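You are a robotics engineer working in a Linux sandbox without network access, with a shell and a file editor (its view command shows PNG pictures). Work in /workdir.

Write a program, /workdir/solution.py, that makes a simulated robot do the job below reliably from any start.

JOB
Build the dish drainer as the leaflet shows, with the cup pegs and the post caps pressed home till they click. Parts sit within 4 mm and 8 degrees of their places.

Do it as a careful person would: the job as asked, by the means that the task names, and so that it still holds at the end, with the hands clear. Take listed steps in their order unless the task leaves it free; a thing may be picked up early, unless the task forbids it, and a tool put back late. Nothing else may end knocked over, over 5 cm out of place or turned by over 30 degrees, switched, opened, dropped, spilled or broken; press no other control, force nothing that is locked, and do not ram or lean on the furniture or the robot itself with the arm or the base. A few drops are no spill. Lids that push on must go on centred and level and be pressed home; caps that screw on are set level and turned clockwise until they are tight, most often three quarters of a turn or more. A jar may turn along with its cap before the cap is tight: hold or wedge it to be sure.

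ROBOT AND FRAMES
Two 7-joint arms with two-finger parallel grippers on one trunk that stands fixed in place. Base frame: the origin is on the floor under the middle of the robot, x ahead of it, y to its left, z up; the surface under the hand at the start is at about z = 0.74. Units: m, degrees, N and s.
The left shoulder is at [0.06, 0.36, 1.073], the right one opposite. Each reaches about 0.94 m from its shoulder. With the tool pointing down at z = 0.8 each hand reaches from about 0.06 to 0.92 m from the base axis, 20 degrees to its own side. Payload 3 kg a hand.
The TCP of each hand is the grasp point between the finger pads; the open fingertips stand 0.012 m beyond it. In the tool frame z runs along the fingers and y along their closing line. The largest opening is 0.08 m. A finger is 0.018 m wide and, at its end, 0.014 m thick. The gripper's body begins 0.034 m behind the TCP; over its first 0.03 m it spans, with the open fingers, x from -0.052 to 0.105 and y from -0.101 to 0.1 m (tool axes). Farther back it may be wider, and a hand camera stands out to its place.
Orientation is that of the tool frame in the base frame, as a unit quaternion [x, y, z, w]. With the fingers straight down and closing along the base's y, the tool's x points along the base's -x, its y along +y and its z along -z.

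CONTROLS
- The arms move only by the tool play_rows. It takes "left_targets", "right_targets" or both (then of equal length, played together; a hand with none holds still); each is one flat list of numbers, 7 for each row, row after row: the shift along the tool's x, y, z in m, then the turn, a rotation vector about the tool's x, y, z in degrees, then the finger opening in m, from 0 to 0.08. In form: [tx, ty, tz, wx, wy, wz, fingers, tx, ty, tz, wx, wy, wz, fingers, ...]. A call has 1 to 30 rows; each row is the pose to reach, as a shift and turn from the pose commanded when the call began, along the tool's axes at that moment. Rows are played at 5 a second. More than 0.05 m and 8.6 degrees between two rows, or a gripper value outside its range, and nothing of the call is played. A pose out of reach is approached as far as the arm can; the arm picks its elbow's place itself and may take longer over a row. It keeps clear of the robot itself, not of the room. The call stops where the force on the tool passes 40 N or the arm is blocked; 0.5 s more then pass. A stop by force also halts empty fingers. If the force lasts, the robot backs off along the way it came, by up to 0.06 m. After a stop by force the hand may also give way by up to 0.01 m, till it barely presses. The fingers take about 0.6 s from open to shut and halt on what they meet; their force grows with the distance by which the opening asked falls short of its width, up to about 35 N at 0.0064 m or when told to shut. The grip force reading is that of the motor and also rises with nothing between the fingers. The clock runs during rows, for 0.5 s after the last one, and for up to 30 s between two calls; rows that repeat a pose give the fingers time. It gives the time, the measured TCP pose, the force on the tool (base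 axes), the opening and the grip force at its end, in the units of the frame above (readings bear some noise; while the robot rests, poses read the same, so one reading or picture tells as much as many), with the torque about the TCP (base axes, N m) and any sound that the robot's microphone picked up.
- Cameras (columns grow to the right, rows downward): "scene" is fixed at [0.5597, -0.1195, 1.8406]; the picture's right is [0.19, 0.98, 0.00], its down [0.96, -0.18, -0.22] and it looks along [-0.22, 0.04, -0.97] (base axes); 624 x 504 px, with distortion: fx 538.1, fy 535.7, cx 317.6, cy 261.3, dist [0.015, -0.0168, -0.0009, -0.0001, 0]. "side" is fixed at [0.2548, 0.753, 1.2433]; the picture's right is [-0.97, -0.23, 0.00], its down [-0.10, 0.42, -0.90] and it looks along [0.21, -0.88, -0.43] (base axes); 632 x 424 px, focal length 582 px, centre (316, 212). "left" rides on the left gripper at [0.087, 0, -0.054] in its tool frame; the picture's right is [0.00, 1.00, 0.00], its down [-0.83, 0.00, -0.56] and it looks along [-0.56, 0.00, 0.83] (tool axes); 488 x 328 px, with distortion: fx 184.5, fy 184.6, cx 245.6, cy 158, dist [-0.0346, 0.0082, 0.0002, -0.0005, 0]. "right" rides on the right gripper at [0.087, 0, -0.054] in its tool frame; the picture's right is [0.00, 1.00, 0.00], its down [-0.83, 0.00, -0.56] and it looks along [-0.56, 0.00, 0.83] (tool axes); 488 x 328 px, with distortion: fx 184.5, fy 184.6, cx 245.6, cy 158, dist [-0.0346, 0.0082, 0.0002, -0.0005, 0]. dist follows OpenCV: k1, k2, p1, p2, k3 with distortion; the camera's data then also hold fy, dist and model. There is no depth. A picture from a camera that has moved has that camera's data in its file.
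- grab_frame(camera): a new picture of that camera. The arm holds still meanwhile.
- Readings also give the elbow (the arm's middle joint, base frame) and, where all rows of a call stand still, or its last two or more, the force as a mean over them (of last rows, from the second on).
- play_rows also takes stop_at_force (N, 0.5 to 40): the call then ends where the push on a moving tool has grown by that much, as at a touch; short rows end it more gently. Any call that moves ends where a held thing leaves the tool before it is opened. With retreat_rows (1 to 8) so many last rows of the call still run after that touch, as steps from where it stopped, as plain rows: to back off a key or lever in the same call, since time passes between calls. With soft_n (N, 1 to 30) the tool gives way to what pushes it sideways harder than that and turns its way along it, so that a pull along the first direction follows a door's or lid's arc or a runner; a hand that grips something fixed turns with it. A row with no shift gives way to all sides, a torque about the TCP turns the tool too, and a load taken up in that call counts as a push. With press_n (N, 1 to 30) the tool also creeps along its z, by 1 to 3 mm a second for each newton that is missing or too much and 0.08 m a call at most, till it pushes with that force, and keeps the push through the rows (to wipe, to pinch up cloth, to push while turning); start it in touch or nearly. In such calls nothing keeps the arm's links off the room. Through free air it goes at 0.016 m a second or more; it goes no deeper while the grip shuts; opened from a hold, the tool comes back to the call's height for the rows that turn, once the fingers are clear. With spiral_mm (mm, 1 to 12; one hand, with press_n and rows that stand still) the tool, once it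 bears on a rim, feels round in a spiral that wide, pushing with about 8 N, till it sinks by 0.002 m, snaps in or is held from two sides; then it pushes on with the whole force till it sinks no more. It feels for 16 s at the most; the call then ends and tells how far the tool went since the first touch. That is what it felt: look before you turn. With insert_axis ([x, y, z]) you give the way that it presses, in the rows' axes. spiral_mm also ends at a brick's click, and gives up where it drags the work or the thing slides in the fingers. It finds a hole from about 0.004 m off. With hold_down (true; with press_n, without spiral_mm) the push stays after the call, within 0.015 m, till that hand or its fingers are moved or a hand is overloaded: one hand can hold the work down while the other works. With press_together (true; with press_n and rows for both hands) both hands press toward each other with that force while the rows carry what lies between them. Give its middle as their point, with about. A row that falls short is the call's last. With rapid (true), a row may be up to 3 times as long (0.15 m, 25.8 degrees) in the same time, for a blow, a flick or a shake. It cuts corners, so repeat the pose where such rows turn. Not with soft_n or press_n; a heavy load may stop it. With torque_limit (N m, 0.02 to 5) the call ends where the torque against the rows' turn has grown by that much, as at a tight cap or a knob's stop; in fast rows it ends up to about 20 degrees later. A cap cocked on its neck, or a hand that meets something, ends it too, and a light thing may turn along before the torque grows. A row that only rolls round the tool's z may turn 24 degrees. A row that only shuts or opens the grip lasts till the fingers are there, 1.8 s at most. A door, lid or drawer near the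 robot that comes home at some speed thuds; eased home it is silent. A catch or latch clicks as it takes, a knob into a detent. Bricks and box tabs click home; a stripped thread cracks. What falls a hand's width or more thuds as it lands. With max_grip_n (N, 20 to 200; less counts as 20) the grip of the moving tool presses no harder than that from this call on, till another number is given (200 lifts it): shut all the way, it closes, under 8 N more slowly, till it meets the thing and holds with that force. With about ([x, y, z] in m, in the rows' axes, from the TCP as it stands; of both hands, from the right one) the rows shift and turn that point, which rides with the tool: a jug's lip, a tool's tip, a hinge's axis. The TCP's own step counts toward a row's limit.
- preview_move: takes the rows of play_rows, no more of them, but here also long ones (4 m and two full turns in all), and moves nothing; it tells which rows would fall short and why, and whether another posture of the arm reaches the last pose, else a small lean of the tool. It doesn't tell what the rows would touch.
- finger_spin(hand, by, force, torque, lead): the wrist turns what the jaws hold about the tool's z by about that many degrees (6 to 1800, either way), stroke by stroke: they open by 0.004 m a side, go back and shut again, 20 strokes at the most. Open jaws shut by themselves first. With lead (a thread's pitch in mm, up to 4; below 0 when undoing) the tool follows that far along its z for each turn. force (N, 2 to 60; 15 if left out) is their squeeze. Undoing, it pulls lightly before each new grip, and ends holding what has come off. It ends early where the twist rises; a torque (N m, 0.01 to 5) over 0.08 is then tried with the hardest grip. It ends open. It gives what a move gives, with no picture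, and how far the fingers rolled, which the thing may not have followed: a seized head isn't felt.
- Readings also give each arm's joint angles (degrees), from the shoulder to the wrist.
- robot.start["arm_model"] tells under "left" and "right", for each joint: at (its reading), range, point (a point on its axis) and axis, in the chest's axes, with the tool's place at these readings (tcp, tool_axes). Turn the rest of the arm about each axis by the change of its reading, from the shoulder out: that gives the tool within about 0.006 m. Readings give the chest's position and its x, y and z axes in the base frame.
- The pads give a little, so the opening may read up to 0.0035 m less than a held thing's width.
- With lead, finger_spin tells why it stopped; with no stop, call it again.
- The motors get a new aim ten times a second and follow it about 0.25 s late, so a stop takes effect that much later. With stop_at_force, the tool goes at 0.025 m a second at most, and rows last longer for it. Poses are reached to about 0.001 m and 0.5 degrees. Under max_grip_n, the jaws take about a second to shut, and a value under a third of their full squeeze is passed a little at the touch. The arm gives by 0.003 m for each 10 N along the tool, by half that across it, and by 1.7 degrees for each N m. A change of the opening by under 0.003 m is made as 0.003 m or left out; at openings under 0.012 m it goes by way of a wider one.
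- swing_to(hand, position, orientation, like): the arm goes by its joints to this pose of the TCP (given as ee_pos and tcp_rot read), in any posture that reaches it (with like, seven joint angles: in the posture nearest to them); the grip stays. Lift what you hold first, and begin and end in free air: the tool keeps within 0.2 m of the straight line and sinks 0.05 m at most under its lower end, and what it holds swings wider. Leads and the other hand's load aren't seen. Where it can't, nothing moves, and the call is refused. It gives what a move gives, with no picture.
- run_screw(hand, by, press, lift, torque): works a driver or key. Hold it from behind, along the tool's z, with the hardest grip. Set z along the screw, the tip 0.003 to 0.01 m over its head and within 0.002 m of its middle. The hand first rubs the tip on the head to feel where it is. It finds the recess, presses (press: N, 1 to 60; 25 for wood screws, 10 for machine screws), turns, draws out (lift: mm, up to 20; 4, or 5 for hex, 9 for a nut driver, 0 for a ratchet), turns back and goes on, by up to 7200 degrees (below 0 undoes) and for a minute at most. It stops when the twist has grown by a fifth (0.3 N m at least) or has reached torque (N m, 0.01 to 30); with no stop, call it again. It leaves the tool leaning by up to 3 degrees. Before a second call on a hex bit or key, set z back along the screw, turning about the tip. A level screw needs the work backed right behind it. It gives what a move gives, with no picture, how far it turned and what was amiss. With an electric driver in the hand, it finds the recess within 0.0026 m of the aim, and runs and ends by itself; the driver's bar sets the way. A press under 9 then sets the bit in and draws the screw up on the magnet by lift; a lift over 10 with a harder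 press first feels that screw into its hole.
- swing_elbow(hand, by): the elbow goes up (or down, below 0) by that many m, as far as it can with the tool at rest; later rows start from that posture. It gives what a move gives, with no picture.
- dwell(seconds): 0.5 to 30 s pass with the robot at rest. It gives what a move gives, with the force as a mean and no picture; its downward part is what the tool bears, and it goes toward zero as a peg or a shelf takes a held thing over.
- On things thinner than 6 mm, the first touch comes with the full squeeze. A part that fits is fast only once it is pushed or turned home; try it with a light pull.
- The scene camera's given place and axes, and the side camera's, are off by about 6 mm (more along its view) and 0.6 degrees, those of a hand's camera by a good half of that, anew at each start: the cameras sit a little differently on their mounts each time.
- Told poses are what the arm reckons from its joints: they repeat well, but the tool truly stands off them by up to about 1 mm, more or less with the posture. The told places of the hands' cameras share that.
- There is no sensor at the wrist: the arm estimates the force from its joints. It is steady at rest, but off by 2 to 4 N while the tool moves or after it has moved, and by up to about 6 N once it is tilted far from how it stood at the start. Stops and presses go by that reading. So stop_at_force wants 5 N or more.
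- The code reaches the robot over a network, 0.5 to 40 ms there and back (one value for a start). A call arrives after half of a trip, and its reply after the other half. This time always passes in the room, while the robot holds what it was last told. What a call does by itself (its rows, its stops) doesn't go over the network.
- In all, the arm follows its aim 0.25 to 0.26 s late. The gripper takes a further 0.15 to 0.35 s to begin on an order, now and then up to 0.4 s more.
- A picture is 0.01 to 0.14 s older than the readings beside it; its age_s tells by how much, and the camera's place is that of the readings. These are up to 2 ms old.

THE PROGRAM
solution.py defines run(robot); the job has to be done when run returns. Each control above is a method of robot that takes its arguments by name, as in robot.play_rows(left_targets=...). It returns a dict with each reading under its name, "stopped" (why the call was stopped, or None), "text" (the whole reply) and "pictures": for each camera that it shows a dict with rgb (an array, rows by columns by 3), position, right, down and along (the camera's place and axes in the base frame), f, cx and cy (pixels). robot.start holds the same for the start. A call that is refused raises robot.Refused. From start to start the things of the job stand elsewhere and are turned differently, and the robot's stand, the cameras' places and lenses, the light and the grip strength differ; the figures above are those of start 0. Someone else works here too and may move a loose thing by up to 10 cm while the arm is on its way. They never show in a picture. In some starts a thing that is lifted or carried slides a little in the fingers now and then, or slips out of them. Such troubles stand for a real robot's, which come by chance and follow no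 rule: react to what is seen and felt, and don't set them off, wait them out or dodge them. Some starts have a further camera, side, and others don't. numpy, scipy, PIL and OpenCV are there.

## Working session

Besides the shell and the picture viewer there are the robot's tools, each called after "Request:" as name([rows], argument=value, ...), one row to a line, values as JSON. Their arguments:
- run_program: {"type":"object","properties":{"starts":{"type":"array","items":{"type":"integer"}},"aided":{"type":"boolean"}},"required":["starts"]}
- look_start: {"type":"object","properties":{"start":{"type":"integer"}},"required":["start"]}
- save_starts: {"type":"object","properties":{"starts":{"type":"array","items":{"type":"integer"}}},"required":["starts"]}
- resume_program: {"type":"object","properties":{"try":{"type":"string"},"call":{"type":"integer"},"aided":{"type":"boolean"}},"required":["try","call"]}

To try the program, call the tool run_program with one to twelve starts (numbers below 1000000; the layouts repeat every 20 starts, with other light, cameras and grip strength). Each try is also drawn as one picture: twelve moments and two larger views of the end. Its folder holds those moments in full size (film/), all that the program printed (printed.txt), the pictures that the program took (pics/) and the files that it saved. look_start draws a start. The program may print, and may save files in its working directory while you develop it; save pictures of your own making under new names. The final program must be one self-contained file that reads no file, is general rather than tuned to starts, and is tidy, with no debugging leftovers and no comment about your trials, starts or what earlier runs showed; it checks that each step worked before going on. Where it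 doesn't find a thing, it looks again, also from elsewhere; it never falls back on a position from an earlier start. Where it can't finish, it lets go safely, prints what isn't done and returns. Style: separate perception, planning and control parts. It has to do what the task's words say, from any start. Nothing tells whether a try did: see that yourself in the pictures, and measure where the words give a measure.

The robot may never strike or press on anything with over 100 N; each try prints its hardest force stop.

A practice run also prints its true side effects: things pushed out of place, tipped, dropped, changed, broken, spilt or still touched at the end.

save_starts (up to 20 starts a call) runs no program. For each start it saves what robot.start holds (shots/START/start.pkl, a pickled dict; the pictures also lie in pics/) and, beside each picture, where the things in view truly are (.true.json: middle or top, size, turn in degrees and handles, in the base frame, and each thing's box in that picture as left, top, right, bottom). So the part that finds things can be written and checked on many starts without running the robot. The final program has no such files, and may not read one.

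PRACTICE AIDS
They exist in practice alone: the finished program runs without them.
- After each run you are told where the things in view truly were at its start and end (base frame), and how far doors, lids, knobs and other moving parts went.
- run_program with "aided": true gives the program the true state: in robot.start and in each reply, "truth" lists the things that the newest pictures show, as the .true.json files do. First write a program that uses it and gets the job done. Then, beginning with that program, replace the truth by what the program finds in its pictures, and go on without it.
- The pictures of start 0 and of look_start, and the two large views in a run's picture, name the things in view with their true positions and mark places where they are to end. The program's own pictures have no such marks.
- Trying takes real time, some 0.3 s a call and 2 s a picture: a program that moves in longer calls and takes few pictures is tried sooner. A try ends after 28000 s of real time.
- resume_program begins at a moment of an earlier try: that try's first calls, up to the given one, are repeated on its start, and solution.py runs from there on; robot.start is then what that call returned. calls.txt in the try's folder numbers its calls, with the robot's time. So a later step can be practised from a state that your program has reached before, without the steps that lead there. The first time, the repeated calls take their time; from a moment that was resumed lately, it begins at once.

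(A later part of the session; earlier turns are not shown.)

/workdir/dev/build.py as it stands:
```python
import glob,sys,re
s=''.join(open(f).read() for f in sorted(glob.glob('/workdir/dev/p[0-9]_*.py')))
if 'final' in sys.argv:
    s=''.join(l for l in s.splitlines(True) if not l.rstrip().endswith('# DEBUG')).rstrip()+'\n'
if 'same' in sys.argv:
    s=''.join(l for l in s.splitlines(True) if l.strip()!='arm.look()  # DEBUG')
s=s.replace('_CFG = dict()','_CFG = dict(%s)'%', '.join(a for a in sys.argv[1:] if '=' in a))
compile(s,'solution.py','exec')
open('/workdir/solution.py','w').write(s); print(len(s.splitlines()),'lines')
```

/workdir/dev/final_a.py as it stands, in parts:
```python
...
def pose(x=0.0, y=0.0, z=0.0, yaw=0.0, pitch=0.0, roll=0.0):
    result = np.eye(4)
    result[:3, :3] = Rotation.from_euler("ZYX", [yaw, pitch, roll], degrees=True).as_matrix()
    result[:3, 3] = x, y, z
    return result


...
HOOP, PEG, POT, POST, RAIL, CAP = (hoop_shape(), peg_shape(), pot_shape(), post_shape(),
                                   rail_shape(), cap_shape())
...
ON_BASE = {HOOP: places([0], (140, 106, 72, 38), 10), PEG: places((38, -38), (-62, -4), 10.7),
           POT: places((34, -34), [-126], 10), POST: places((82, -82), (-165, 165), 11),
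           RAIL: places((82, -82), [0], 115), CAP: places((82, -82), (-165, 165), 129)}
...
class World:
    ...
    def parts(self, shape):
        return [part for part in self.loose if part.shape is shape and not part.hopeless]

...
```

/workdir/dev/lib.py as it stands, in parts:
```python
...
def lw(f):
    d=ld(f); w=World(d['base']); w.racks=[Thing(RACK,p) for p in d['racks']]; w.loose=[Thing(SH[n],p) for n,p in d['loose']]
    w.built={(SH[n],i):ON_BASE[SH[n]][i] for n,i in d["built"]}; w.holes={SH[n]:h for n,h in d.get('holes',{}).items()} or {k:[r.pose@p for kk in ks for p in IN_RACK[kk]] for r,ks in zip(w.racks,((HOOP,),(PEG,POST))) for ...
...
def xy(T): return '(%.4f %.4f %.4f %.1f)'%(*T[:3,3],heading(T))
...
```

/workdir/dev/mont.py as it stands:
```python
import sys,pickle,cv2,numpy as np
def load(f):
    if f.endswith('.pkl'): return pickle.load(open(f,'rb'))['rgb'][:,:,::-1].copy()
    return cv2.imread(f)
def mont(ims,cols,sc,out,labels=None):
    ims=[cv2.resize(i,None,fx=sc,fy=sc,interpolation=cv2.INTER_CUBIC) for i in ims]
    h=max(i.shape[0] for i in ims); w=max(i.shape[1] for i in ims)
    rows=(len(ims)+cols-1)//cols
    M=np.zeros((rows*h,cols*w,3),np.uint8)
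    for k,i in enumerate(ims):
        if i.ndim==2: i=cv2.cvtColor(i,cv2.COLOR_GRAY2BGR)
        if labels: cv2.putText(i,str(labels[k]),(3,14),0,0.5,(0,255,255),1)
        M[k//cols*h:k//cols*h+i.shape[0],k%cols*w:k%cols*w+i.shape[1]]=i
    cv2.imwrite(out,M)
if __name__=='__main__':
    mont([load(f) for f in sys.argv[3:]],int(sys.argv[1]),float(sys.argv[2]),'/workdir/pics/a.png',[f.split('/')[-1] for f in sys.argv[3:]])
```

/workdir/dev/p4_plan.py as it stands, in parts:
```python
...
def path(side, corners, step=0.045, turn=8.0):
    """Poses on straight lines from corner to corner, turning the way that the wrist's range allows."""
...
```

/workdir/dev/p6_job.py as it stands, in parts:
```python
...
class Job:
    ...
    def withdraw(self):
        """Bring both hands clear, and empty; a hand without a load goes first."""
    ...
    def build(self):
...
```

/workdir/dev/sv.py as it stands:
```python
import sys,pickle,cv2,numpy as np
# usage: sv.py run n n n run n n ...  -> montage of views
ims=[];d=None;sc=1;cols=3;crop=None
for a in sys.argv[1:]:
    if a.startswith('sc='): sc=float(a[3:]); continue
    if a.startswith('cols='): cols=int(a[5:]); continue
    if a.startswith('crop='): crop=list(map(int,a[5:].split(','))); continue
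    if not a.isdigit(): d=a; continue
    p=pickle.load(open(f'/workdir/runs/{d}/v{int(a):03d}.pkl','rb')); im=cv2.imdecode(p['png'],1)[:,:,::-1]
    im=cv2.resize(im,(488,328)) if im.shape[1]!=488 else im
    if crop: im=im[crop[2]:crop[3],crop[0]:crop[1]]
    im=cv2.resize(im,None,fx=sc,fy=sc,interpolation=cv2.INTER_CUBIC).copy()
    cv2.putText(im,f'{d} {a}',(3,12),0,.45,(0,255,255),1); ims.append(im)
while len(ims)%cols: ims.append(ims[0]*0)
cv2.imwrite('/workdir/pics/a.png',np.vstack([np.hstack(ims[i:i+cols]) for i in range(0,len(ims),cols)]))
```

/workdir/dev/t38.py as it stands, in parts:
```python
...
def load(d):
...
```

```bash
cd /workdir; cp dev/final_a.py solution.py; python3 dev/brief.py 043 | cut -c1-900
```

```text
== 043_start78 
 015 CLOSER post cap (0.5264 0.3933 0.7400 0.0) 0.76 020 CLOSER post cap (0.5966 0.4830 0.7400 -0.0) 0.66 025 CLOSER post cap (0.5767 0.3930 0.7400 0.0) 0.66
030 A rail r
042 I hoop1 r c2.5 s0.9,0 <048 w0.0117 0.0 0.3 -0.0 -1.6 0.0 -0.0 |0.87>
050 I hoop2 r c2.5 s0.7,0 <056 w0.0117 0.0 0.0 -0.0 -2.2 -0.0 0.0 |0.91>
066 I peg0 r c1.5 s27.2,0 s19.9,0 s15.8,0 s3.1,0 077 TROUBLE a cup peg does not go home 077 LAY cup peg (0.5645 0.1813 0.8260 180.0) [-0.04 -0.2 -0.25] 0 !077ight [] stopped in row 10 (right hand): it sank and bears again, or is held from two sides (0.5656 0.1765 0.8255 -179.5) 077 HUNT cup peg [0.56 0.18 0.79] 087 FOUND cup peg [0.57 0.21 0.77] 90 true [6.22 -67.3 -26.8] 0 087 RESCUE cup peg 0 right 10.4 False skew 0 [] [-8.23 0 -1.75] [11.5 -29.5 -0] 0.022 090 LAY cup peg (0.3783 0.2607 0.7707 -134.6) [45.4 -20 -0] 100 090 HUNT cup peg [0.41 0.3 0.75] 100 FOUND cup peg [0.41 0.29 0.75] 92 true [-153 21.2 -41.9] 0 100 RESCUE cup peg 0 right 1.0 True skew 0 [] [-3 0 30] [46.9 2.11 -0] 0.027000000000000003 103 OFFER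 right [-7 11 46 153 136 71 -173]
111 I peg1 l c1.4 s2.8,1
118 I peg2 l c1.3 !121eft [] stopped in row 15 (left hand): the held thing left the tool (0.4598 -0.0187 0.8684 173.0) [-0.2 2 1.1] 121 SLIP cup peg (0.4598 -0.0187 0.8684 173.0) 121 TROUBLE a cup peg has gone astray 121 HUNT cup peg [0.46 -0.02 0.87] 131 FOUND cup peg [0.48 -0.01 0.75] 93 true [-0.16 0.59 1.02] 92 131 NUDGE cup peg left (0.4850 0.0570 0.7566 -179.3) [0.7 -0 -0] [0.11 -8.7 0] False 131 TROUBLE a cup peg has gone astray 131 HUNT cup peg [0.49 -0.05 0.75] 141 FOUND cup peg [0.49 -0.09 0.75] 94 true [-0.35 0.13 2.59] 92 146 RESCUE cup peg 2 left 9.2 True skew 0 [] [-9.18 -2.46 30] [-72.4 4.25 15] 0.018000000000000002 149 TROUBLE a cup peg has gone astray 149 HUNT cup peg [0.49 -0.09 0.75] 159 FOUND cup peg [0.49 -0.09 0.75] 94 true [-0.45 0.59 2.61] 92 164 RESCUE cup peg 2 left 21.7 False skew 0 [side rail] [-7.46 -2 0.93] [-74.4 -11 15.1] 0.022
164 A rail r 168 RESCUE cup peg 2 left 14.0 False skew 0 [] [-7.46 -2 0.93] [-74.4 -11 15.1] 0.015 171 LAY cup peg (0.3783 0.2607 0.7639 -134.3) [45.7 -10 0] 95 171 HUNT cup peg [0.41 0.29 0.75] 181 FOUND cup peg [0.41 0.29 0.75] 92 true [0.39 -0.52 1.38] 92 186 RESCUE cup peg 2 right 1.4 True skew 0 [] [-6 0 38] [47.1 2.29 -0] 0.027000000000000003 189 OFFER right [-9 12 47 153 136 70 -174]
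```

```bash
cd /workdir; awk '$1>=66 && $1<=78' runs/043_start78/log.txt | cut -c1-220; python3 dev/sv.py sc=1 cols=3 043_start78 68 69 70 71 72 73 74 76 77; python3 - <<'E'
import os,glob
fs=sorted(glob.glob('/workdir/runs/043_start78/v*.pkl'))
t=[os.path.getmtime(f) for f in fs]
print([(f[-7:-4],int(b-a)) for f,a,b in zip(fs[1:],t,t[1:]) if b-a>15], t[-1]-t[0])
E
```

```text
066  base (0.6111 -0.0551 0.7410 0.7)|0.84,1981
066  check (0.6113 -0.0173 0.7513 0.6)|0.86,270 [0.16 -0.2 0.31 -0.05 -0.59 -0.12]
066 INSTALL cup peg 0 right 1.5 (0.5666 0.1825 0.7440 0.1) lean 0 [1.5 t0 o23] [0.1 t0 o27]
066    elbow right -0.002 [31 22 1 102 -0 55 32]
067  high (0.5653 0.1813 0.7448 0.1)|0.94,96 [-0.0503 0.0408]
068  low (0.5659 0.1814 0.7448 0.1)|0.95,100 (0.5648 0.1812 0.7467 0.1)|0.95,197 [-0.12 -0.23]
068  grip 0.0122 [-0.8 2.3 0.3]
069   route [0.56 0.18 0.46 0.16 0.46 0.04 0.46 -0.09 0.65 -0.12] [0.89 0.87 0.87 0.87 0.87 0.87 0.87 0.87 0.87 0.87 0.88 0.88 0.89]
070  base (0.6104 -0.0553 0.7412 0.7)|0.94,639
071  base (0.6106 -0.0552 0.7411 0.7)|0.94,1202
071    ! right [] stopped in row 10 (right hand): F (0.6525 -0.1162 0.8583 -179.4) [0 1.8 -0.9]
071    push 0.8191 (0.6525 -0.1162 0.8583 -179.4) [0 1.8 -0.9]
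071  seated 27.2 0 [3.18 0.58]
071   route [0.65 -0.12 0.65 -0.12] [0.9]
072  base (0.6105 -0.0555 0.7410 0.7)|0.95,607
073  base (0.6105 -0.0554 0.7410 0.7)|0.93,1209
073    ! right [] stopped in row 10 (right hand): F (0.6528 -0.1156 0.8580 -179.4) [-1.1 1.8 0.5]
073    push 0.819 (0.6528 -0.1156 0.8580 -179.4) [-1.1 1.8 0.5]
073    ! right [] stopped in row 8 (right hand): F (0.6573 -0.1146 0.8510 -179.5) [-0.6 2.6 -1.1]
073    push 0.819 (0.6573 -0.1146 0.8510 -179.5) [-0.6 2.6 -1.1]
073  seated 19.9 0 [8.07 2.31]
073   route [0.66 -0.11 0.65 -0.12] [0.89]
074  base (0.6107 -0.0555 0.7410 0.7)|0.92,613
075  base (0.6107 -0.0554 0.7410 0.7)|0.92,1205
075    ! right [] stopped in row 12 (right hand): F (0.6509 -0.1171 0.8505 -179.5) [-0.4 2 0.5]
075    push 0.819 (0.6509 -0.1171 0.8505 -179.5) [-0.4 2 0.5]
075    ! right [] stopped in row 7 (right hand): F (0.6574 -0.1158 0.8469 -178.4) [-0.4 1.9 0.4]
075    push 0.819 (0.6574 -0.1158 0.8469 -178.4) [-0.4 1.9 0.4]
075  seated 15.8 0 [7.96 1.2]
075   route [0.66 -0.12 0.65 -0.12] [0.89]
076  base (0.6105 -0.0553 0.7408 0.7)|0.89,608
077  base (0.6106 -0.0553 0.7409 0.7)|0.90,1203
077    ! right [] stopped in row 19 (right hand): F (0.6524 -0.1162 0.8340 -179.4) [0.1 1.7 1.4]
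077    push 0.8189 (0.6524 -0.1162 0.8340 -179.4) [0.1 1.7 1.4]
077  seated 3.1 0 [3.09 0.57]
077 TROUBLE a cup peg does not go home
077 LAY cup peg (0.5645 0.1813 0.8260 180.0) [-0.04 -0.2 -0.25] 0
077   route [0.65 -0.12 0.46 -0.09 0.46 0.04 0.46 0.16 0.56 0.18] [0.88 0.88 0.88 0.87 0.87 0.87 0.87 0.87 0.87 0.87 0.87 0.87 0.89]
077    ! right [] stopped in row 10 (right hand): F (0.5643 0.1810 0.8393 -179.8) [-1.4 1.5 1.1]
077    push 0.824 (0.5643 0.1810 0.8393 -179.8) [-1.4 1.5 1.1]
077    ! right [] stopped in row 10 (right hand): it sank and bears again, or is held from two sides (0.5656 0.1765 0.8255 -179.5) [-2.4 3 1.7]
077    push 0.824 (0.5656 0.1765 0.8254 -179.4) [-2.8 2.2 5]
077    elbow right -0.095 [4 -24 -45 135 -18 64 -30]
077 HUNT cup peg [0.56 0.18 0.79]
077    elbow left 0.008 [-40 -16 -5 135 -1 62 -44]
[('016', 19), ('074', 18), ('076', 19), ('078', 25), ('083', 61), ('088', 76), ('091', 15), ('096', 69), ('101', 56), ('127', 84), ('132', 113), ('137', 72), ('142', 58), ('155', 71), ('160', 54), ('177', 68), ('182', 46)] 1608.9911406040192
```

View /workdir/pics/a.png

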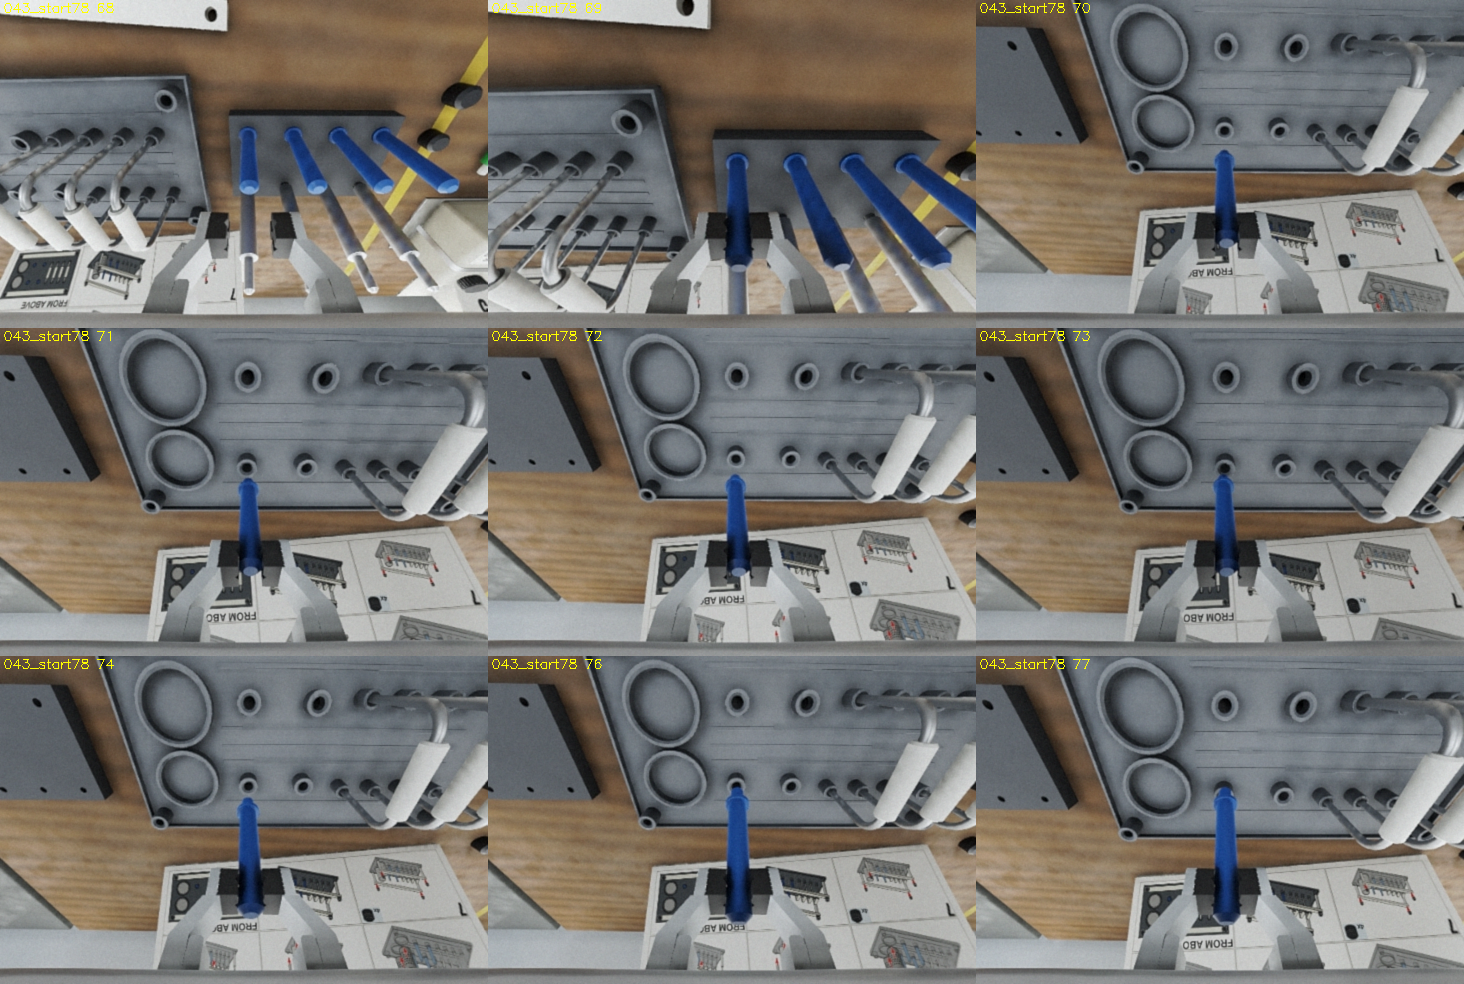

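```bash
cd /workdir; sed -n 236,272p runs/042_start78/calls.txt | tr '\n' ';' | sed 's/ s play_rows/p/g; s/ s grab_frame/G/g'; echo; sed -n 370,470p runs/042_start78/calls.txt | tr '\n' ';' | sed 's/ s play_rows/p/g; s/ s grab_frame/G/g'; python3 - <<'E'
import cv2,numpy as np
ims=[]
for n in ('306_right','385_right','387_right','390_right','402_right','435_right','437_right','440_right','448_left','450_left','453_left','459_left'):
    im=cv2.imread(f'/workdir/runs/042_start78/pics/{n}.png'); cv2.putText(im,n,(5,15),0,.5,(0,255,255),1); ims.append(im)
cv2.imwrite('/workdir/pics/a.png',np.vstack([np.hstack(ims[i:i+3]) for i in range(0,12,3)]))
E
printf 'def run(robot):\n    print(robot.start.get("stopped"))\n    print(robot.start.get("text"))\n' > solution.py
```

```text
236 410.8G;237 411.9p;238 412.0G;239 415.0p;240 415.0G;241 420.4p;242 420.4G;243 421.4p;244 424.5p;245 426.6p;246 426.6G;247 427.9p;248 431.5p;249 431.5G;250 436.5p;251 436.5G;252 437.5p;253 441.4p;254 441.4G;255 442.9p;256 444.1p;257 444.1G;258 445.2p;259 445.2G;260 448.7p;261 448.7G;262 454.1p;263 454.1G;264 455.1p;265 458.6p;266 460.1p;267 460.2G;268 461.5p;269 468.1p;270 470.2p;271 474.5p;272 475.9 s swing_elbow;
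370 777.9p;371 777.9G;372 779.7p;373 779.7G;374 781.2p;375 781.3G;376 814.6p;377 814.6G;378 816.4p;379 816.4G;380 818.1p;381 818.2G;382 820.3p;383 820.3G;384 822.1p;385 822.1G;386 827.1p;387 827.2G;388 828.7p;389 828.7G;390 830.1p;391 834.9p;392 834.9G;393 835.9p;394 838.0p;395 839.6p;396 842.5p;397 845.6p;398 849.4p;399 853.5p;400 853.5G;401 855.3p;402 855.3G;403 860.9p;404 860.9G;405 862.0p;406 865.5p;407 867.2p;408 868.8p;409 870.7p;410 870.7G;411 872.0p;412 873.2p;413 874.9p;414 878.8p;415 881.6p;416 888.3p;417 889.4p;418 889.4G;419 891.1p;420 891.1G;421 892.1p;422 896.5p;423 896.6G;424 898.1p;425 899.2p;426 899.3G;427 900.4p;428 900.4G;429 906.6p;430 906.6G;431 912.0p;432 912.1G;433 913.1p;434 916.6p;435 918.2p;436 918.2G;437 919.5p;438 921.9p;439 921.9G;440 923.5p;441 923.6G;442 924.6p;443 929.1p;444 929.1G;445 930.5p;446 931.6p;447 931.6G;448 933.0p;449 933.0G;450 936.7p;451 936.8G;452 942.2p;453 942.2G;454 943.2p;455 946.7p;456 948.2p;457 948.3G;458 949.6p;459 956.2p;460 956.2G;461 957.8p;462 957.8G;463 958.8p;464 963.3p;465 963.4G;466 964.9p;467 966.0p;468 966.1G;469 967.4p;470 967.4G;
```

View /workdir/pics/a.png

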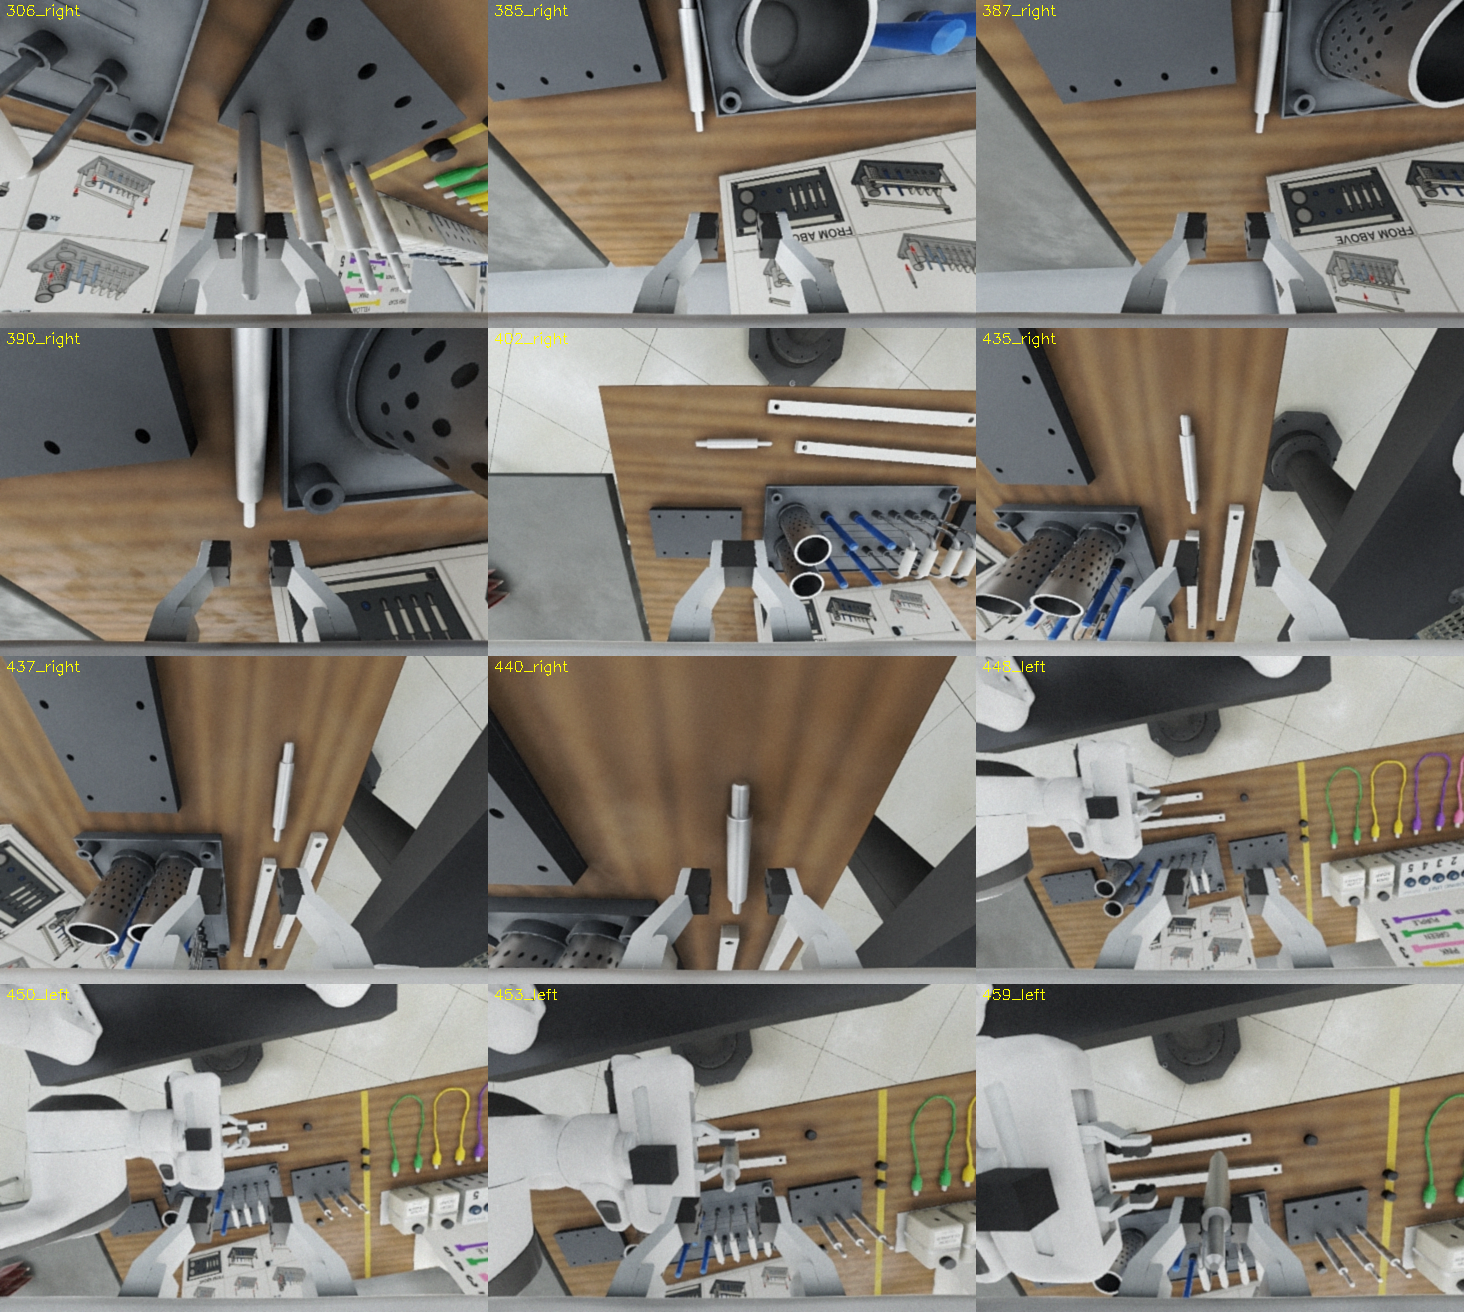

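Request:
resume_program(try="042_start78", call=355)

```text
start 78: the program ran to its end; ended at 732 s after 0 calls; force stops 1, the hardest at 40 N; side effects: none; picture: runs/044_start78/film.png
truly, at the start (base frame, m): drainer base middle [0.611, -0.055, 0.755], turned -90.0 degrees; plate hoop middle [0.616, -0.301, 0.791], turned -90.0 degrees; corner post middle [0.636, 0.319, 0.809], turned -90.0 degrees; plate hoop middle [0.616, -0.347, 0.791], turned -90.0 degrees; corner post middle [0.636, 0.273, 0.809], turned -90.0 degrees; plate hoop middle [0.616, -0.393, 0.791], turned -90.0 degrees; corner post middle [0.636, 0.227, 0.809], turned -90.0 degrees; plate hoop middle [0.616, -0.439, 0.791], turned -90.0 degrees; corner post middle [0.636, 0.181, 0.809], turned -90.0 degrees; cutlery pot middle [0.404, -0.297, 0.79], turned 27.0 degrees; side rail middle [0.386, -0.065, 0.747], turned -92.0 degrees; cutlery pot middle [0.44, -0.421, 0.79], turned 116.0 degrees; side rail middle [0.469, -0.012, 0.747], turned -94.0 degrees; cup peg middle [0.566, 0.319, 0.792], turned -90.0 degrees; post cap middle [0.748, 0.237, 0.749], turned -161.0 degrees; cup peg middle [0.566, 0.273, 0.792], turned -90.0 degrees
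truly, at the end (base frame, m): drainer base middle [0.611, -0.055, 0.755], turned -90.0 degrees; plate hoop middle [0.61, 0.085, 0.797], turned -90.0 degrees; corner post middle [0.636, 0.319, 0.809], turned -90.0 degrees; plate hoop middle [0.611, 0.053, 0.797], turned -90.0 degrees; corner post middle [0.636, 0.273, 0.809], turned -90.0 degrees; plate hoop middle [0.611, 0.016, 0.797], turned -90.0 degrees; corner post middle [0.636, 0.227, 0.809], turned -90.0 degrees; plate hoop middle [0.611, -0.018, 0.797], turned -90.0 degrees; corner post middle [0.438, -0.298, 0.748], turned -179.0 degrees; cutlery pot middle [0.646, -0.181, 0.8], turned 43.0 degrees; side rail middle [0.386, -0.065, 0.747], turned -92.0 degrees; cutlery pot middle [0.579, -0.182, 0.8], turned 102.0 degrees; side rail middle [0.454, -0.013, 0.747], turned -94.0 degrees; cup peg middle [0.574, -0.06, 0.799], turned -105.0 degrees; post cap middle [0.748, 0.237, 0.749], turned -161.0 degrees; cup peg middle [0.575, -0.118, 0.799], turned -105.0 degrees
None
time: 731.9
left_ee_pos: [0.3792, 0.6799, 1.0807]
left_tcp_rot: [-0.002, 1.0, 0.001, 0.001]
left_contact_force: [0.5, 1.0, -0.7]
left_mean force: [0.63, 0.82, -0.6]
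left_wrist_torque: [-0.11, 0.04, 0.06]
left_gripper_width: 0.0274
left_grip_force: 0.0
left_joint angles: [-21.8, -18.3, -21.8, 135.5, -7.6, 61.7, -38.7]
left_elbow: [0.024, 0.3789, 1.397]
right_ee_pos: [0.4725, -0.2969, 0.9959]
right_tcp_rot: [-0.003, 0.991, 0.001, -0.132]
right_contact_force: [-1.7, 2.3, 0.4]
right_mean force: [-1.72, 2.38, 0.13]
right_wrist_torque: [-0.38, -0.25, 0.14]
right_gripper_width: 0.0
right_grip_force: 22.4
right_joint angles: [-54.6, -17.0, 60.6, 136.9, 16.8, 68.2, -6.0]
right_elbow: [0.088, -0.2749, 1.3871]
right joints allow a turn about the tool's z of: [160.0, -210.0]
chest position: [-0.0, 0.0001, 1.0729]
chest axes: [[1.0, 0.0, 0.0], [0.0, 1.0, 0.0], [0.0, 0.0, 1.0]]
stops so far: 1, the hardest at 40 N
```

Request:
resume_program(try="042_start78", call=270)

```text
start 78: the program ran to its end; ended at 470 s after 0 calls; force stops 0; side effects: none; picture: runs/045_start78/film.png
truly, at the start (base frame, m): drainer base middle [0.611, -0.055, 0.755], turned -90.0 degrees; plate hoop middle [0.616, -0.301, 0.791], turned -90.0 degrees; corner post middle [0.636, 0.319, 0.809], turned -90.0 degrees; plate hoop middle [0.616, -0.347, 0.791], turned -90.0 degrees; corner post middle [0.636, 0.273, 0.809], turned -90.0 degrees; plate hoop middle [0.616, -0.393, 0.791], turned -90.0 degrees; corner post middle [0.636, 0.227, 0.809], turned -90.0 degrees; plate hoop middle [0.616, -0.439, 0.791], turned -90.0 degrees; corner post middle [0.636, 0.181, 0.809], turned -90.0 degrees; cutlery pot middle [0.404, -0.297, 0.79], turned 27.0 degrees; side rail middle [0.386, -0.065, 0.747], turned -92.0 degrees; cutlery pot middle [0.44, -0.421, 0.79], turned 116.0 degrees; side rail middle [0.469, -0.012, 0.747], turned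 -94.0 degrees; cup peg middle [0.566, 0.319, 0.792], turned -90.0 degrees; post cap middle [0.748, 0.237, 0.749], turned -161.0 degrees; cup peg middle [0.566, 0.273, 0.792], turned -90.0 degrees
truly, at the end (base frame, m): drainer base middle [0.611, -0.055, 0.755], turned -90.0 degrees; plate hoop middle [0.61, 0.085, 0.797], turned -90.0 degrees; corner post middle [0.636, 0.319, 0.809], turned -90.0 degrees; plate hoop middle [0.611, 0.053, 0.797], turned -90.0 degrees; corner post middle [0.636, 0.273, 0.809], turned -90.0 degrees; plate hoop middle [0.611, 0.016, 0.797], turned -90.0 degrees; corner post middle [0.636, 0.227, 0.809], turned -90.0 degrees; plate hoop middle [0.611, -0.018, 0.797], turned -90.0 degrees; corner post middle [0.663, -0.25, 0.748], turned 84.0 degrees; cutlery pot middle [0.646, -0.181, 0.8], turned 43.0 degrees; side rail middle [0.386, -0.065, 0.747], turned -92.0 degrees; cutlery pot middle [0.579, -0.182, 0.8], turned 102.0 degrees; side rail middle [0.454, -0.013, 0.747], turned -94.0 degrees; cup peg middle [0.574, -0.06, 0.799], turned -105.0 degrees; post cap middle [0.748, 0.237, 0.749], turned -161.0 degrees; cup peg middle [0.575, -0.118, 0.799], turned -105.0 degrees
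stopped in row 8 (right hand): the held thing left the tool; the commanded pose is now the measured one
time: 470.2
left_ee_pos: [0.3791, 0.6801, 1.0806]
left_tcp_rot: [-0.002, 1.0, 0.001, 0.001]
left_contact_force: [-0.4, 1.0, 0.0]
left_wrist_torque: [-0.12, -0.08, -0.01]
left_gripper_width: 0.0274
left_grip_force: 0.1
left_joint angles: [-21.8, -18.2, -21.8, 135.5, -7.6, 61.6, -38.7]
left_elbow: [0.024, 0.3791, 1.397]
right_ee_pos: [0.6508, -0.2647, 0.8997]
right_tcp_rot: [-0.148, 0.974, 0.026, 0.17]
right_contact_force: [-1.6, 0.6, -1.5]
right_wrist_torque: [0.02, -0.15, 0.03]
right_gripper_width: 0.0
right_grip_force: 22.4
right_joint angles: [43.6, 21.5, -31.6, 128.0, 41.6, 17.6, -39.7]
right_elbow: [0.221, -0.266, 1.3411]
right joints allow a turn about the tool's z of: [170.0, -240.0]
chest position: [0.0001, 0.0002, 1.0729]
chest axes: [[1.0, 0.0001, -0.0001], [-0.0001, 1.0, -0.0001], [0.0001, 0.0001, 1.0]]
stopped in row 8 (right hand): the held thing left the tool; the commanded pose is now the measured one
```

Request:
resume_program(try="042_start78", call=348)

```text
start 78: the program ran to its end; ended at 708 s after 0 calls; force stops 0; side effects: none; picture: runs/046_start78/film.png
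truly, at the start (base frame, m): drainer base middle [0.611, -0.055, 0.755], turned -90.0 degrees; plate hoop middle [0.616, -0.301, 0.791], turned -90.0 degrees; corner post middle [0.636, 0.319, 0.809], turned -90.0 degrees; plate hoop middle [0.616, -0.347, 0.791], turned -90.0 degrees; corner post middle [0.636, 0.273, 0.809], turned -90.0 degrees; plate hoop middle [0.616, -0.393, 0.791], turned -90.0 degrees; corner post middle [0.636, 0.227, 0.809], turned -90.0 degrees; plate hoop middle [0.616, -0.439, 0.791], turned -90.0 degrees; corner post middle [0.636, 0.181, 0.809], turned -90.0 degrees; cutlery pot middle [0.404, -0.297, 0.79], turned 27.0 degrees; side rail middle [0.386, -0.065, 0.747], turned -92.0 degrees; cutlery pot middle [0.44, -0.421, 0.79], turned 116.0 degrees; side rail middle [0.469, -0.012, 0.747], turned -94.0 degrees; cup peg middle [0.566, 0.319, 0.792], turned -90.0 degrees; post cap middle [0.748, 0.237, 0.749], turned -161.0 degrees; cup peg middle [0.566, 0.273, 0.792], turned -90.0 degrees
truly, at the end (base frame, m): drainer base middle [0.611, -0.055, 0.755], turned -90.0 degrees; plate hoop middle [0.61, 0.085, 0.797], turned -90.0 degrees; corner post middle [0.636, 0.319, 0.809], turned -90.0 degrees; plate hoop middle [0.611, 0.053, 0.797], turned -90.0 degrees; corner post middle [0.636, 0.273, 0.809], turned -90.0 degrees; plate hoop middle [0.611, 0.016, 0.797], turned -90.0 degrees; corner post middle [0.636, 0.227, 0.809], turned -90.0 degrees; plate hoop middle [0.611, -0.018, 0.797], turned -90.0 degrees; corner post middle [0.667, -0.095, 0.759], turned 70.0 degrees; cutlery pot middle [0.619, -0.135, 0.785], turned 15.0 degrees; side rail middle [0.386, -0.065, 0.747], turned -92.0 degrees; cutlery pot middle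 [0.579, -0.182, 0.8], turned 102.0 degrees; side rail middle [0.454, -0.013, 0.747], turned -94.0 degrees; cup peg middle [0.574, -0.06, 0.799], turned -105.0 degrees; post cap middle [0.748, 0.237, 0.749], turned -161.0 degrees; cup peg middle [0.575, -0.118, 0.799], turned -105.0 degrees
None
time: 707.6
left_ee_pos: [0.3793, 0.6797, 1.0809]
left_tcp_rot: [-0.002, 1.0, 0.001, 0.001]
left_contact_force: [0.3, -0.1, -0.9]
left_mean force: [0.22, -0.2, -0.92]
left_wrist_torque: [-0.03, -0.06, 0.17]
left_gripper_width: 0.0274
left_grip_force: 0.0
left_joint angles: [-21.8, -18.3, -21.8, 135.5, -7.6, 61.7, -38.7]
left_elbow: [0.024, 0.3789, 1.397]
right_ee_pos: [0.7286, -0.2296, 0.8257]
right_tcp_rot: [0.063, 0.998, -0.002, 0.001]
right_contact_force: [-1.5, 2.7, -0.5]
right_mean force: [-1.65, 2.91, -0.34]
right_wrist_torque: [-0.36, -0.09, 0.06]
right_gripper_width: 0.0
right_grip_force: 22.4
right_joint angles: [3.9, 41.6, 8.2, 95.5, -8.2, 43.5, 23.2]
right_elbow: [0.329, -0.3299, 1.2551]
right joints allow a turn about the tool's z of: [130.0, -260.0]
chest position: [-0.0, 0.0001, 1.0729]
chest axes: [[1.0, 0.0, 0.0], [0.0, 1.0, 0.0], [0.0, 0.0, 1.0]]
```

```bash
cd /workdir/runs/042_start78/pics; for n in 314 316 318 320 322 325 327 329 331 333 336 338 340 342 344 353 355 357 359 361 364 366 368 370 372 375 383 385 387 390; do python3 -c "
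import json;d=json.load(open('${n}_right.json'));print($n,d['position'],d['along'])"; done
```

```text
314 [0.6132, -0.2642, 1.0696] [0.3319, -0.0018, -0.9433]
316 [0.5061, -0.1684, 1.0705] [0.3262, -0.0021, -0.9453]
318 [0.6529, -0.1468, 1.0701] [0.3309, -0.0007, -0.9436]
320 [0.6621, -0.3853, 1.0689] [0.33, 0.0025, -0.944]
322 [0.5051, -0.3596, 1.0705] [0.3303, 0.0028, -0.9439]
325 [0.6454, -0.2513, 0.9186] [0.3278, 0.0006, -0.9448]
327 [0.5913, -0.2024, 0.9743] [0.329, 0.0006, -0.9444]
329 [0.6698, -0.191, 0.9112] [0.3284, 0.0009, -0.9446]
331 [0.6685, -0.3109, 0.9089] [0.329, 0.0008, -0.9443]
333 [0.5913, -0.298, 0.9307] [0.3291, 0.0008, -0.9443]
336 [0.5809, -0.0544, 1.0386] [0.3299, -0.0039, -0.944]
338 [0.4905, 0.0249, 1.0398] [0.3303, -0.004, -0.9439]
340 [0.5867, 0.0227, 1.0403] [0.327, 0.0054, -0.9451]
342 [0.6201, -0.1554, 1.0405] [0.3293, -0.0028, -0.9442]
344 [0.4898, -0.1345, 1.0396] [0.3297, -0.0028, -0.9441]
353 [0.6355, -0.2583, 1.0699] [0.3261, -0.0021, -0.9453]
355 [0.5266, -0.163, 1.0701] [0.3308, 0.0046, -0.9437]
357 [0.6546, -0.1482, 1.0699] [0.3313, -0.0038, -0.9436]
359 [0.6824, -0.3791, 1.0696] [0.3309, -0.0006, -0.9437]
361 [0.5274, -0.3543, 1.0707] [0.3244, 0.003, -0.9459]
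364 [0.648, -0.2527, 0.9186] [0.3334, -0.0038, -0.9428]
366 [0.594, -0.205, 0.9752] [0.3251, 0.0021, -0.9456]
368 [0.6715, -0.1923, 0.9107] [0.3346, -0.0026, -0.9423]
370 [0.6713, -0.3135, 0.9085] [0.3317, 0.0055, -0.9434]
372 [0.5945, -0.3002, 0.9318] [0.3221, -0.0017, -0.9467]
375 [0.5803, -0.0551, 1.0393] [0.3305, 0.0003, -0.9438]
383 [0.4905, -0.1344, 1.0407] [0.3249, -0.0036, -0.9457]
385 [0.6405, -0.21, 0.9397] [0.5578, -0.0538, -0.8283]
387 [0.6292, -0.2876, 0.9398] [0.5609, -0.0665, -0.8252]
390 [0.6341, -0.2486, 0.8398] [0.5588, -0.06, -0.8271]
```

Request:
resume_program(try="042_start78", call=309)

```text
start 78: the program ran to its end; ended at 603 s after 0 calls; force stops 0; side effects: dr post3 is still touched; picture: runs/047_start78/film.png
truly, at the start (base frame, m): drainer base middle [0.611, -0.055, 0.755], turned -90.0 degrees; plate hoop middle [0.616, -0.301, 0.791], turned -90.0 degrees; corner post middle [0.636, 0.319, 0.809], turned -90.0 degrees; plate hoop middle [0.616, -0.347, 0.791], turned -90.0 degrees; corner post middle [0.636, 0.273, 0.809], turned -90.0 degrees; plate hoop middle [0.616, -0.393, 0.791], turned -90.0 degrees; corner post middle [0.636, 0.227, 0.809], turned -90.0 degrees; plate hoop middle [0.616, -0.439, 0.791], turned -90.0 degrees; corner post middle [0.636, 0.181, 0.809], turned -90.0 degrees; cutlery pot middle [0.404, -0.297, 0.79], turned 27.0 degrees; side rail middle [0.386, -0.065, 0.747], turned -92.0 degrees; cutlery pot middle [0.44, -0.421, 0.79], turned 116.0 degrees; side rail middle [0.469, -0.012, 0.747], turned -94.0 degrees; cup peg middle [0.566, 0.319, 0.792], turned -90.0 degrees; post cap middle [0.748, 0.237, 0.749], turned -161.0 degrees; cup peg middle [0.566, 0.273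, 0.792], turned -90.0 degrees
truly, at the end (base frame, m): drainer base middle [0.611, -0.055, 0.755], turned -90.0 degrees; plate hoop middle [0.61, 0.085, 0.797], turned -90.0 degrees; corner post middle [0.636, 0.319, 0.809], turned -90.0 degrees; plate hoop middle [0.611, 0.053, 0.797], turned -90.0 degrees; corner post middle [0.636, 0.273, 0.809], turned -90.0 degrees; plate hoop middle [0.611, 0.016, 0.797], turned -90.0 degrees; corner post middle [0.636, 0.227, 0.809], turned -90.0 degrees; plate hoop middle [0.611, -0.018, 0.797], turned -90.0 degrees; corner post middle [0.702, -0.226, 1.032], turned -121.0 degrees; cutlery pot middle [0.621, -0.137, 0.785], turned 22.0 degrees; side rail middle [0.386, -0.065, 0.747], turned -92.0 degrees; cutlery pot middle [0.579, -0.182, 0.8], turned 102.0 degrees; side rail middle [0.454, -0.013, 0.747], turned -94.0 degrees; cup peg middle [0.574, -0.06, 0.799], turned -105.0 degrees; post cap middle [0.748, 0.237, 0.749], turned -161.0 degrees; cup peg middle [0.574, -0.118, 0.799], turned -105.0 degrees
None
time: 602.7
left_ee_pos: [0.3795, 0.6798, 1.0809]
left_tcp_rot: [-0.002, 1.0, 0.001, 0.001]
left_contact_force: [0.5, 0.5, -2.3]
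left_wrist_torque: [-0.05, -0.08, 0.06]
left_gripper_width: 0.0274
left_grip_force: 0.1
left_joint angles: [-21.8, -18.2, -21.8, 135.4, -7.6, 61.7, -38.7]
left_elbow: [0.024, 0.3791, 1.397]
right_ee_pos: [0.7247, -0.2266, 1.07]
right_tcp_rot: [0.013, 0.991, -0.002, -0.13]
right_contact_force: [-1.7, 3.7, -2.2]
right_wrist_torque: [-0.45, -0.26, 0.08]
right_gripper_width: 0.0149
right_grip_force: 28.7
right_joint angles: [-7.5, 38.9, 28.7, 64.1, -13.1, 95.2, 19.7]
right_elbow: [0.318, -0.354, 1.2741]
right joints allow a turn about the tool's z of: [100.0, -240.0]
chest position: [0.0001, 0.0001, 1.0729]
chest axes: [[1.0, 0.0, 0.0], [0.0, 1.0, 0.0], [0.0, 0.0, 1.0]]
```

```bash
cd /workdir/dev; python3 - <<'E'
from lib import *
w=lw('../runs/043_start78/d077.pkl')
print([(p.shape.name,xy(p.pose)) for p in w.loose], list((s.name,i) for s,i in w.built))
E
cat > x4.py <<'E'
def xp(job):
    global MOST_STEPS
    MOST_STEPS=3
    w=job.world
    w.built={(s,i):p for s in (HOOP,PEG,POT) for i,p in enumerate(ON_BASE[s])}
    first=min(w.parts(POST),key=lambda p:p.pose[1,3])
    w.loose=[p for p in w.loose if p.shape in (POST,RAIL,CAP) and p is not first]
    job.missed.append((POST, np.array([0.65,-0.265,0.9])))
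    job.survey=lambda: None
    job.withdraw()
    try: job.build()
    except (Trouble, Stuck) as r: print('gave up', r)
    job.withdraw()
E
python3 xp.py 043_start78 77 x4.py
```

```text
[('cup peg', '(0.5665 0.2285 0.7440 0.1)'), ('cup peg', '(0.5665 0.2745 0.7440 0.1)'), ('cup peg', '(0.5664 0.3205 0.7440 0.1)'), ('corner post', '(0.6366 0.1826 0.7440 0.1)'), ('corner post', '(0.6365 0.2286 0.7440 0.1)'), ('corner post', '(0.6365 0.2746 0.7440 0.1)'), ('corner post', '(0.6364 0.3206 0.7440 0.1)'), ('cutlery pot', '(0.4040 -0.2974 0.7400 -0.0)'), ('cutlery pot', '(0.4401 -0.4222 0.7400 -0.0)'), ('side rail', '(0.3854 -0.0662 0.7400 -2.2)'), ('post cap', '(0.7454 0.2374 0.7400 -0.0)'), ('post cap', '(0.4184 0.2271 0.7400 0.0)'), ('post cap', '(0.5292 0.3919 0.7400 -0.0)'), ('post cap', '(0.5783 0.3921 0.7400 0.0)'), ('side rail', '(0.4533 -0.0127 0.7400 -3.9)')] [('plate hoop', 0), ('plate hoop', 1), ('plate hoop', 2), ('plate hoop', 3)]
2607 lines
call 205
```

Request:
resume_program(try="042_start78", call=270)

```text
start 78: the program ran to its end; ended at 766 s after 101 calls; force stops 0; side effects: none; picture: runs/048_start78/film.png
truly, at the start (base frame, m): drainer base middle [0.611, -0.055, 0.755], turned -90.0 degrees; plate hoop middle [0.616, -0.301, 0.791], turned -90.0 degrees; corner post middle [0.636, 0.319, 0.809], turned -90.0 degrees; plate hoop middle [0.616, -0.347, 0.791], turned -90.0 degrees; corner post middle [0.636, 0.273, 0.809], turned -90.0 degrees; plate hoop middle [0.616, -0.393, 0.791], turned -90.0 degrees; corner post middle [0.636, 0.227, 0.809], turned -90.0 degrees; plate hoop middle [0.616, -0.439, 0.791], turned -90.0 degrees; corner post middle [0.636, 0.181, 0.809], turned -90.0 degrees; cutlery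 pot middle [0.404, -0.297, 0.79], turned 27.0 degrees; side rail middle [0.386, -0.065, 0.747], turned -92.0 degrees; cutlery pot middle [0.44, -0.421, 0.79], turned 116.0 degrees; side rail middle [0.469, -0.012, 0.747], turned -94.0 degrees; cup peg middle [0.566, 0.319, 0.792], turned -90.0 degrees; post cap middle [0.748, 0.237, 0.749], turned -161.0 degrees; cup peg middle [0.566, 0.273, 0.792], turned -90.0 degrees
truly, at the end (base frame, m): drainer base middle [0.611, -0.055, 0.755], turned -90.0 degrees; plate hoop middle [0.61, 0.085, 0.797], turned -90.0 degrees; corner post middle [0.636, 0.319, 0.809], turned -90.0 degrees; plate hoop middle [0.611, 0.053, 0.797], turned -90.0 degrees; corner post middle [0.636, 0.273, 0.809], turned -90.0 degrees; plate hoop middle [0.611, 0.016, 0.797], turned -90.0 degrees; corner post middle [0.473, 0.347, 0.748], turned -180.0 degrees; plate hoop middle [0.611, -0.018, 0.797], turned -90.0 degrees; corner post middle [0.695, -0.22, 0.816], turned -78.0 degrees; cutlery pot middle [0.646, -0.181, 0.8], turned 43.0 degrees; side rail middle [0.386, -0.065, 0.747], turned -92.0 degrees; cutlery pot middle [0.579, -0.182, 0.8], turned 102.0 degrees; side rail middle [0.454, -0.013, 0.747], turned -94.0 degrees; cup peg middle [0.574, -0.06, 0.799], turned -105.0 degrees; post cap middle [0.748, 0.237, 0.749], turned -161.0 degrees; cup peg middle [0.574, -0.118, 0.799], turned -105.0 degrees
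gave up too many steps went wrong
```

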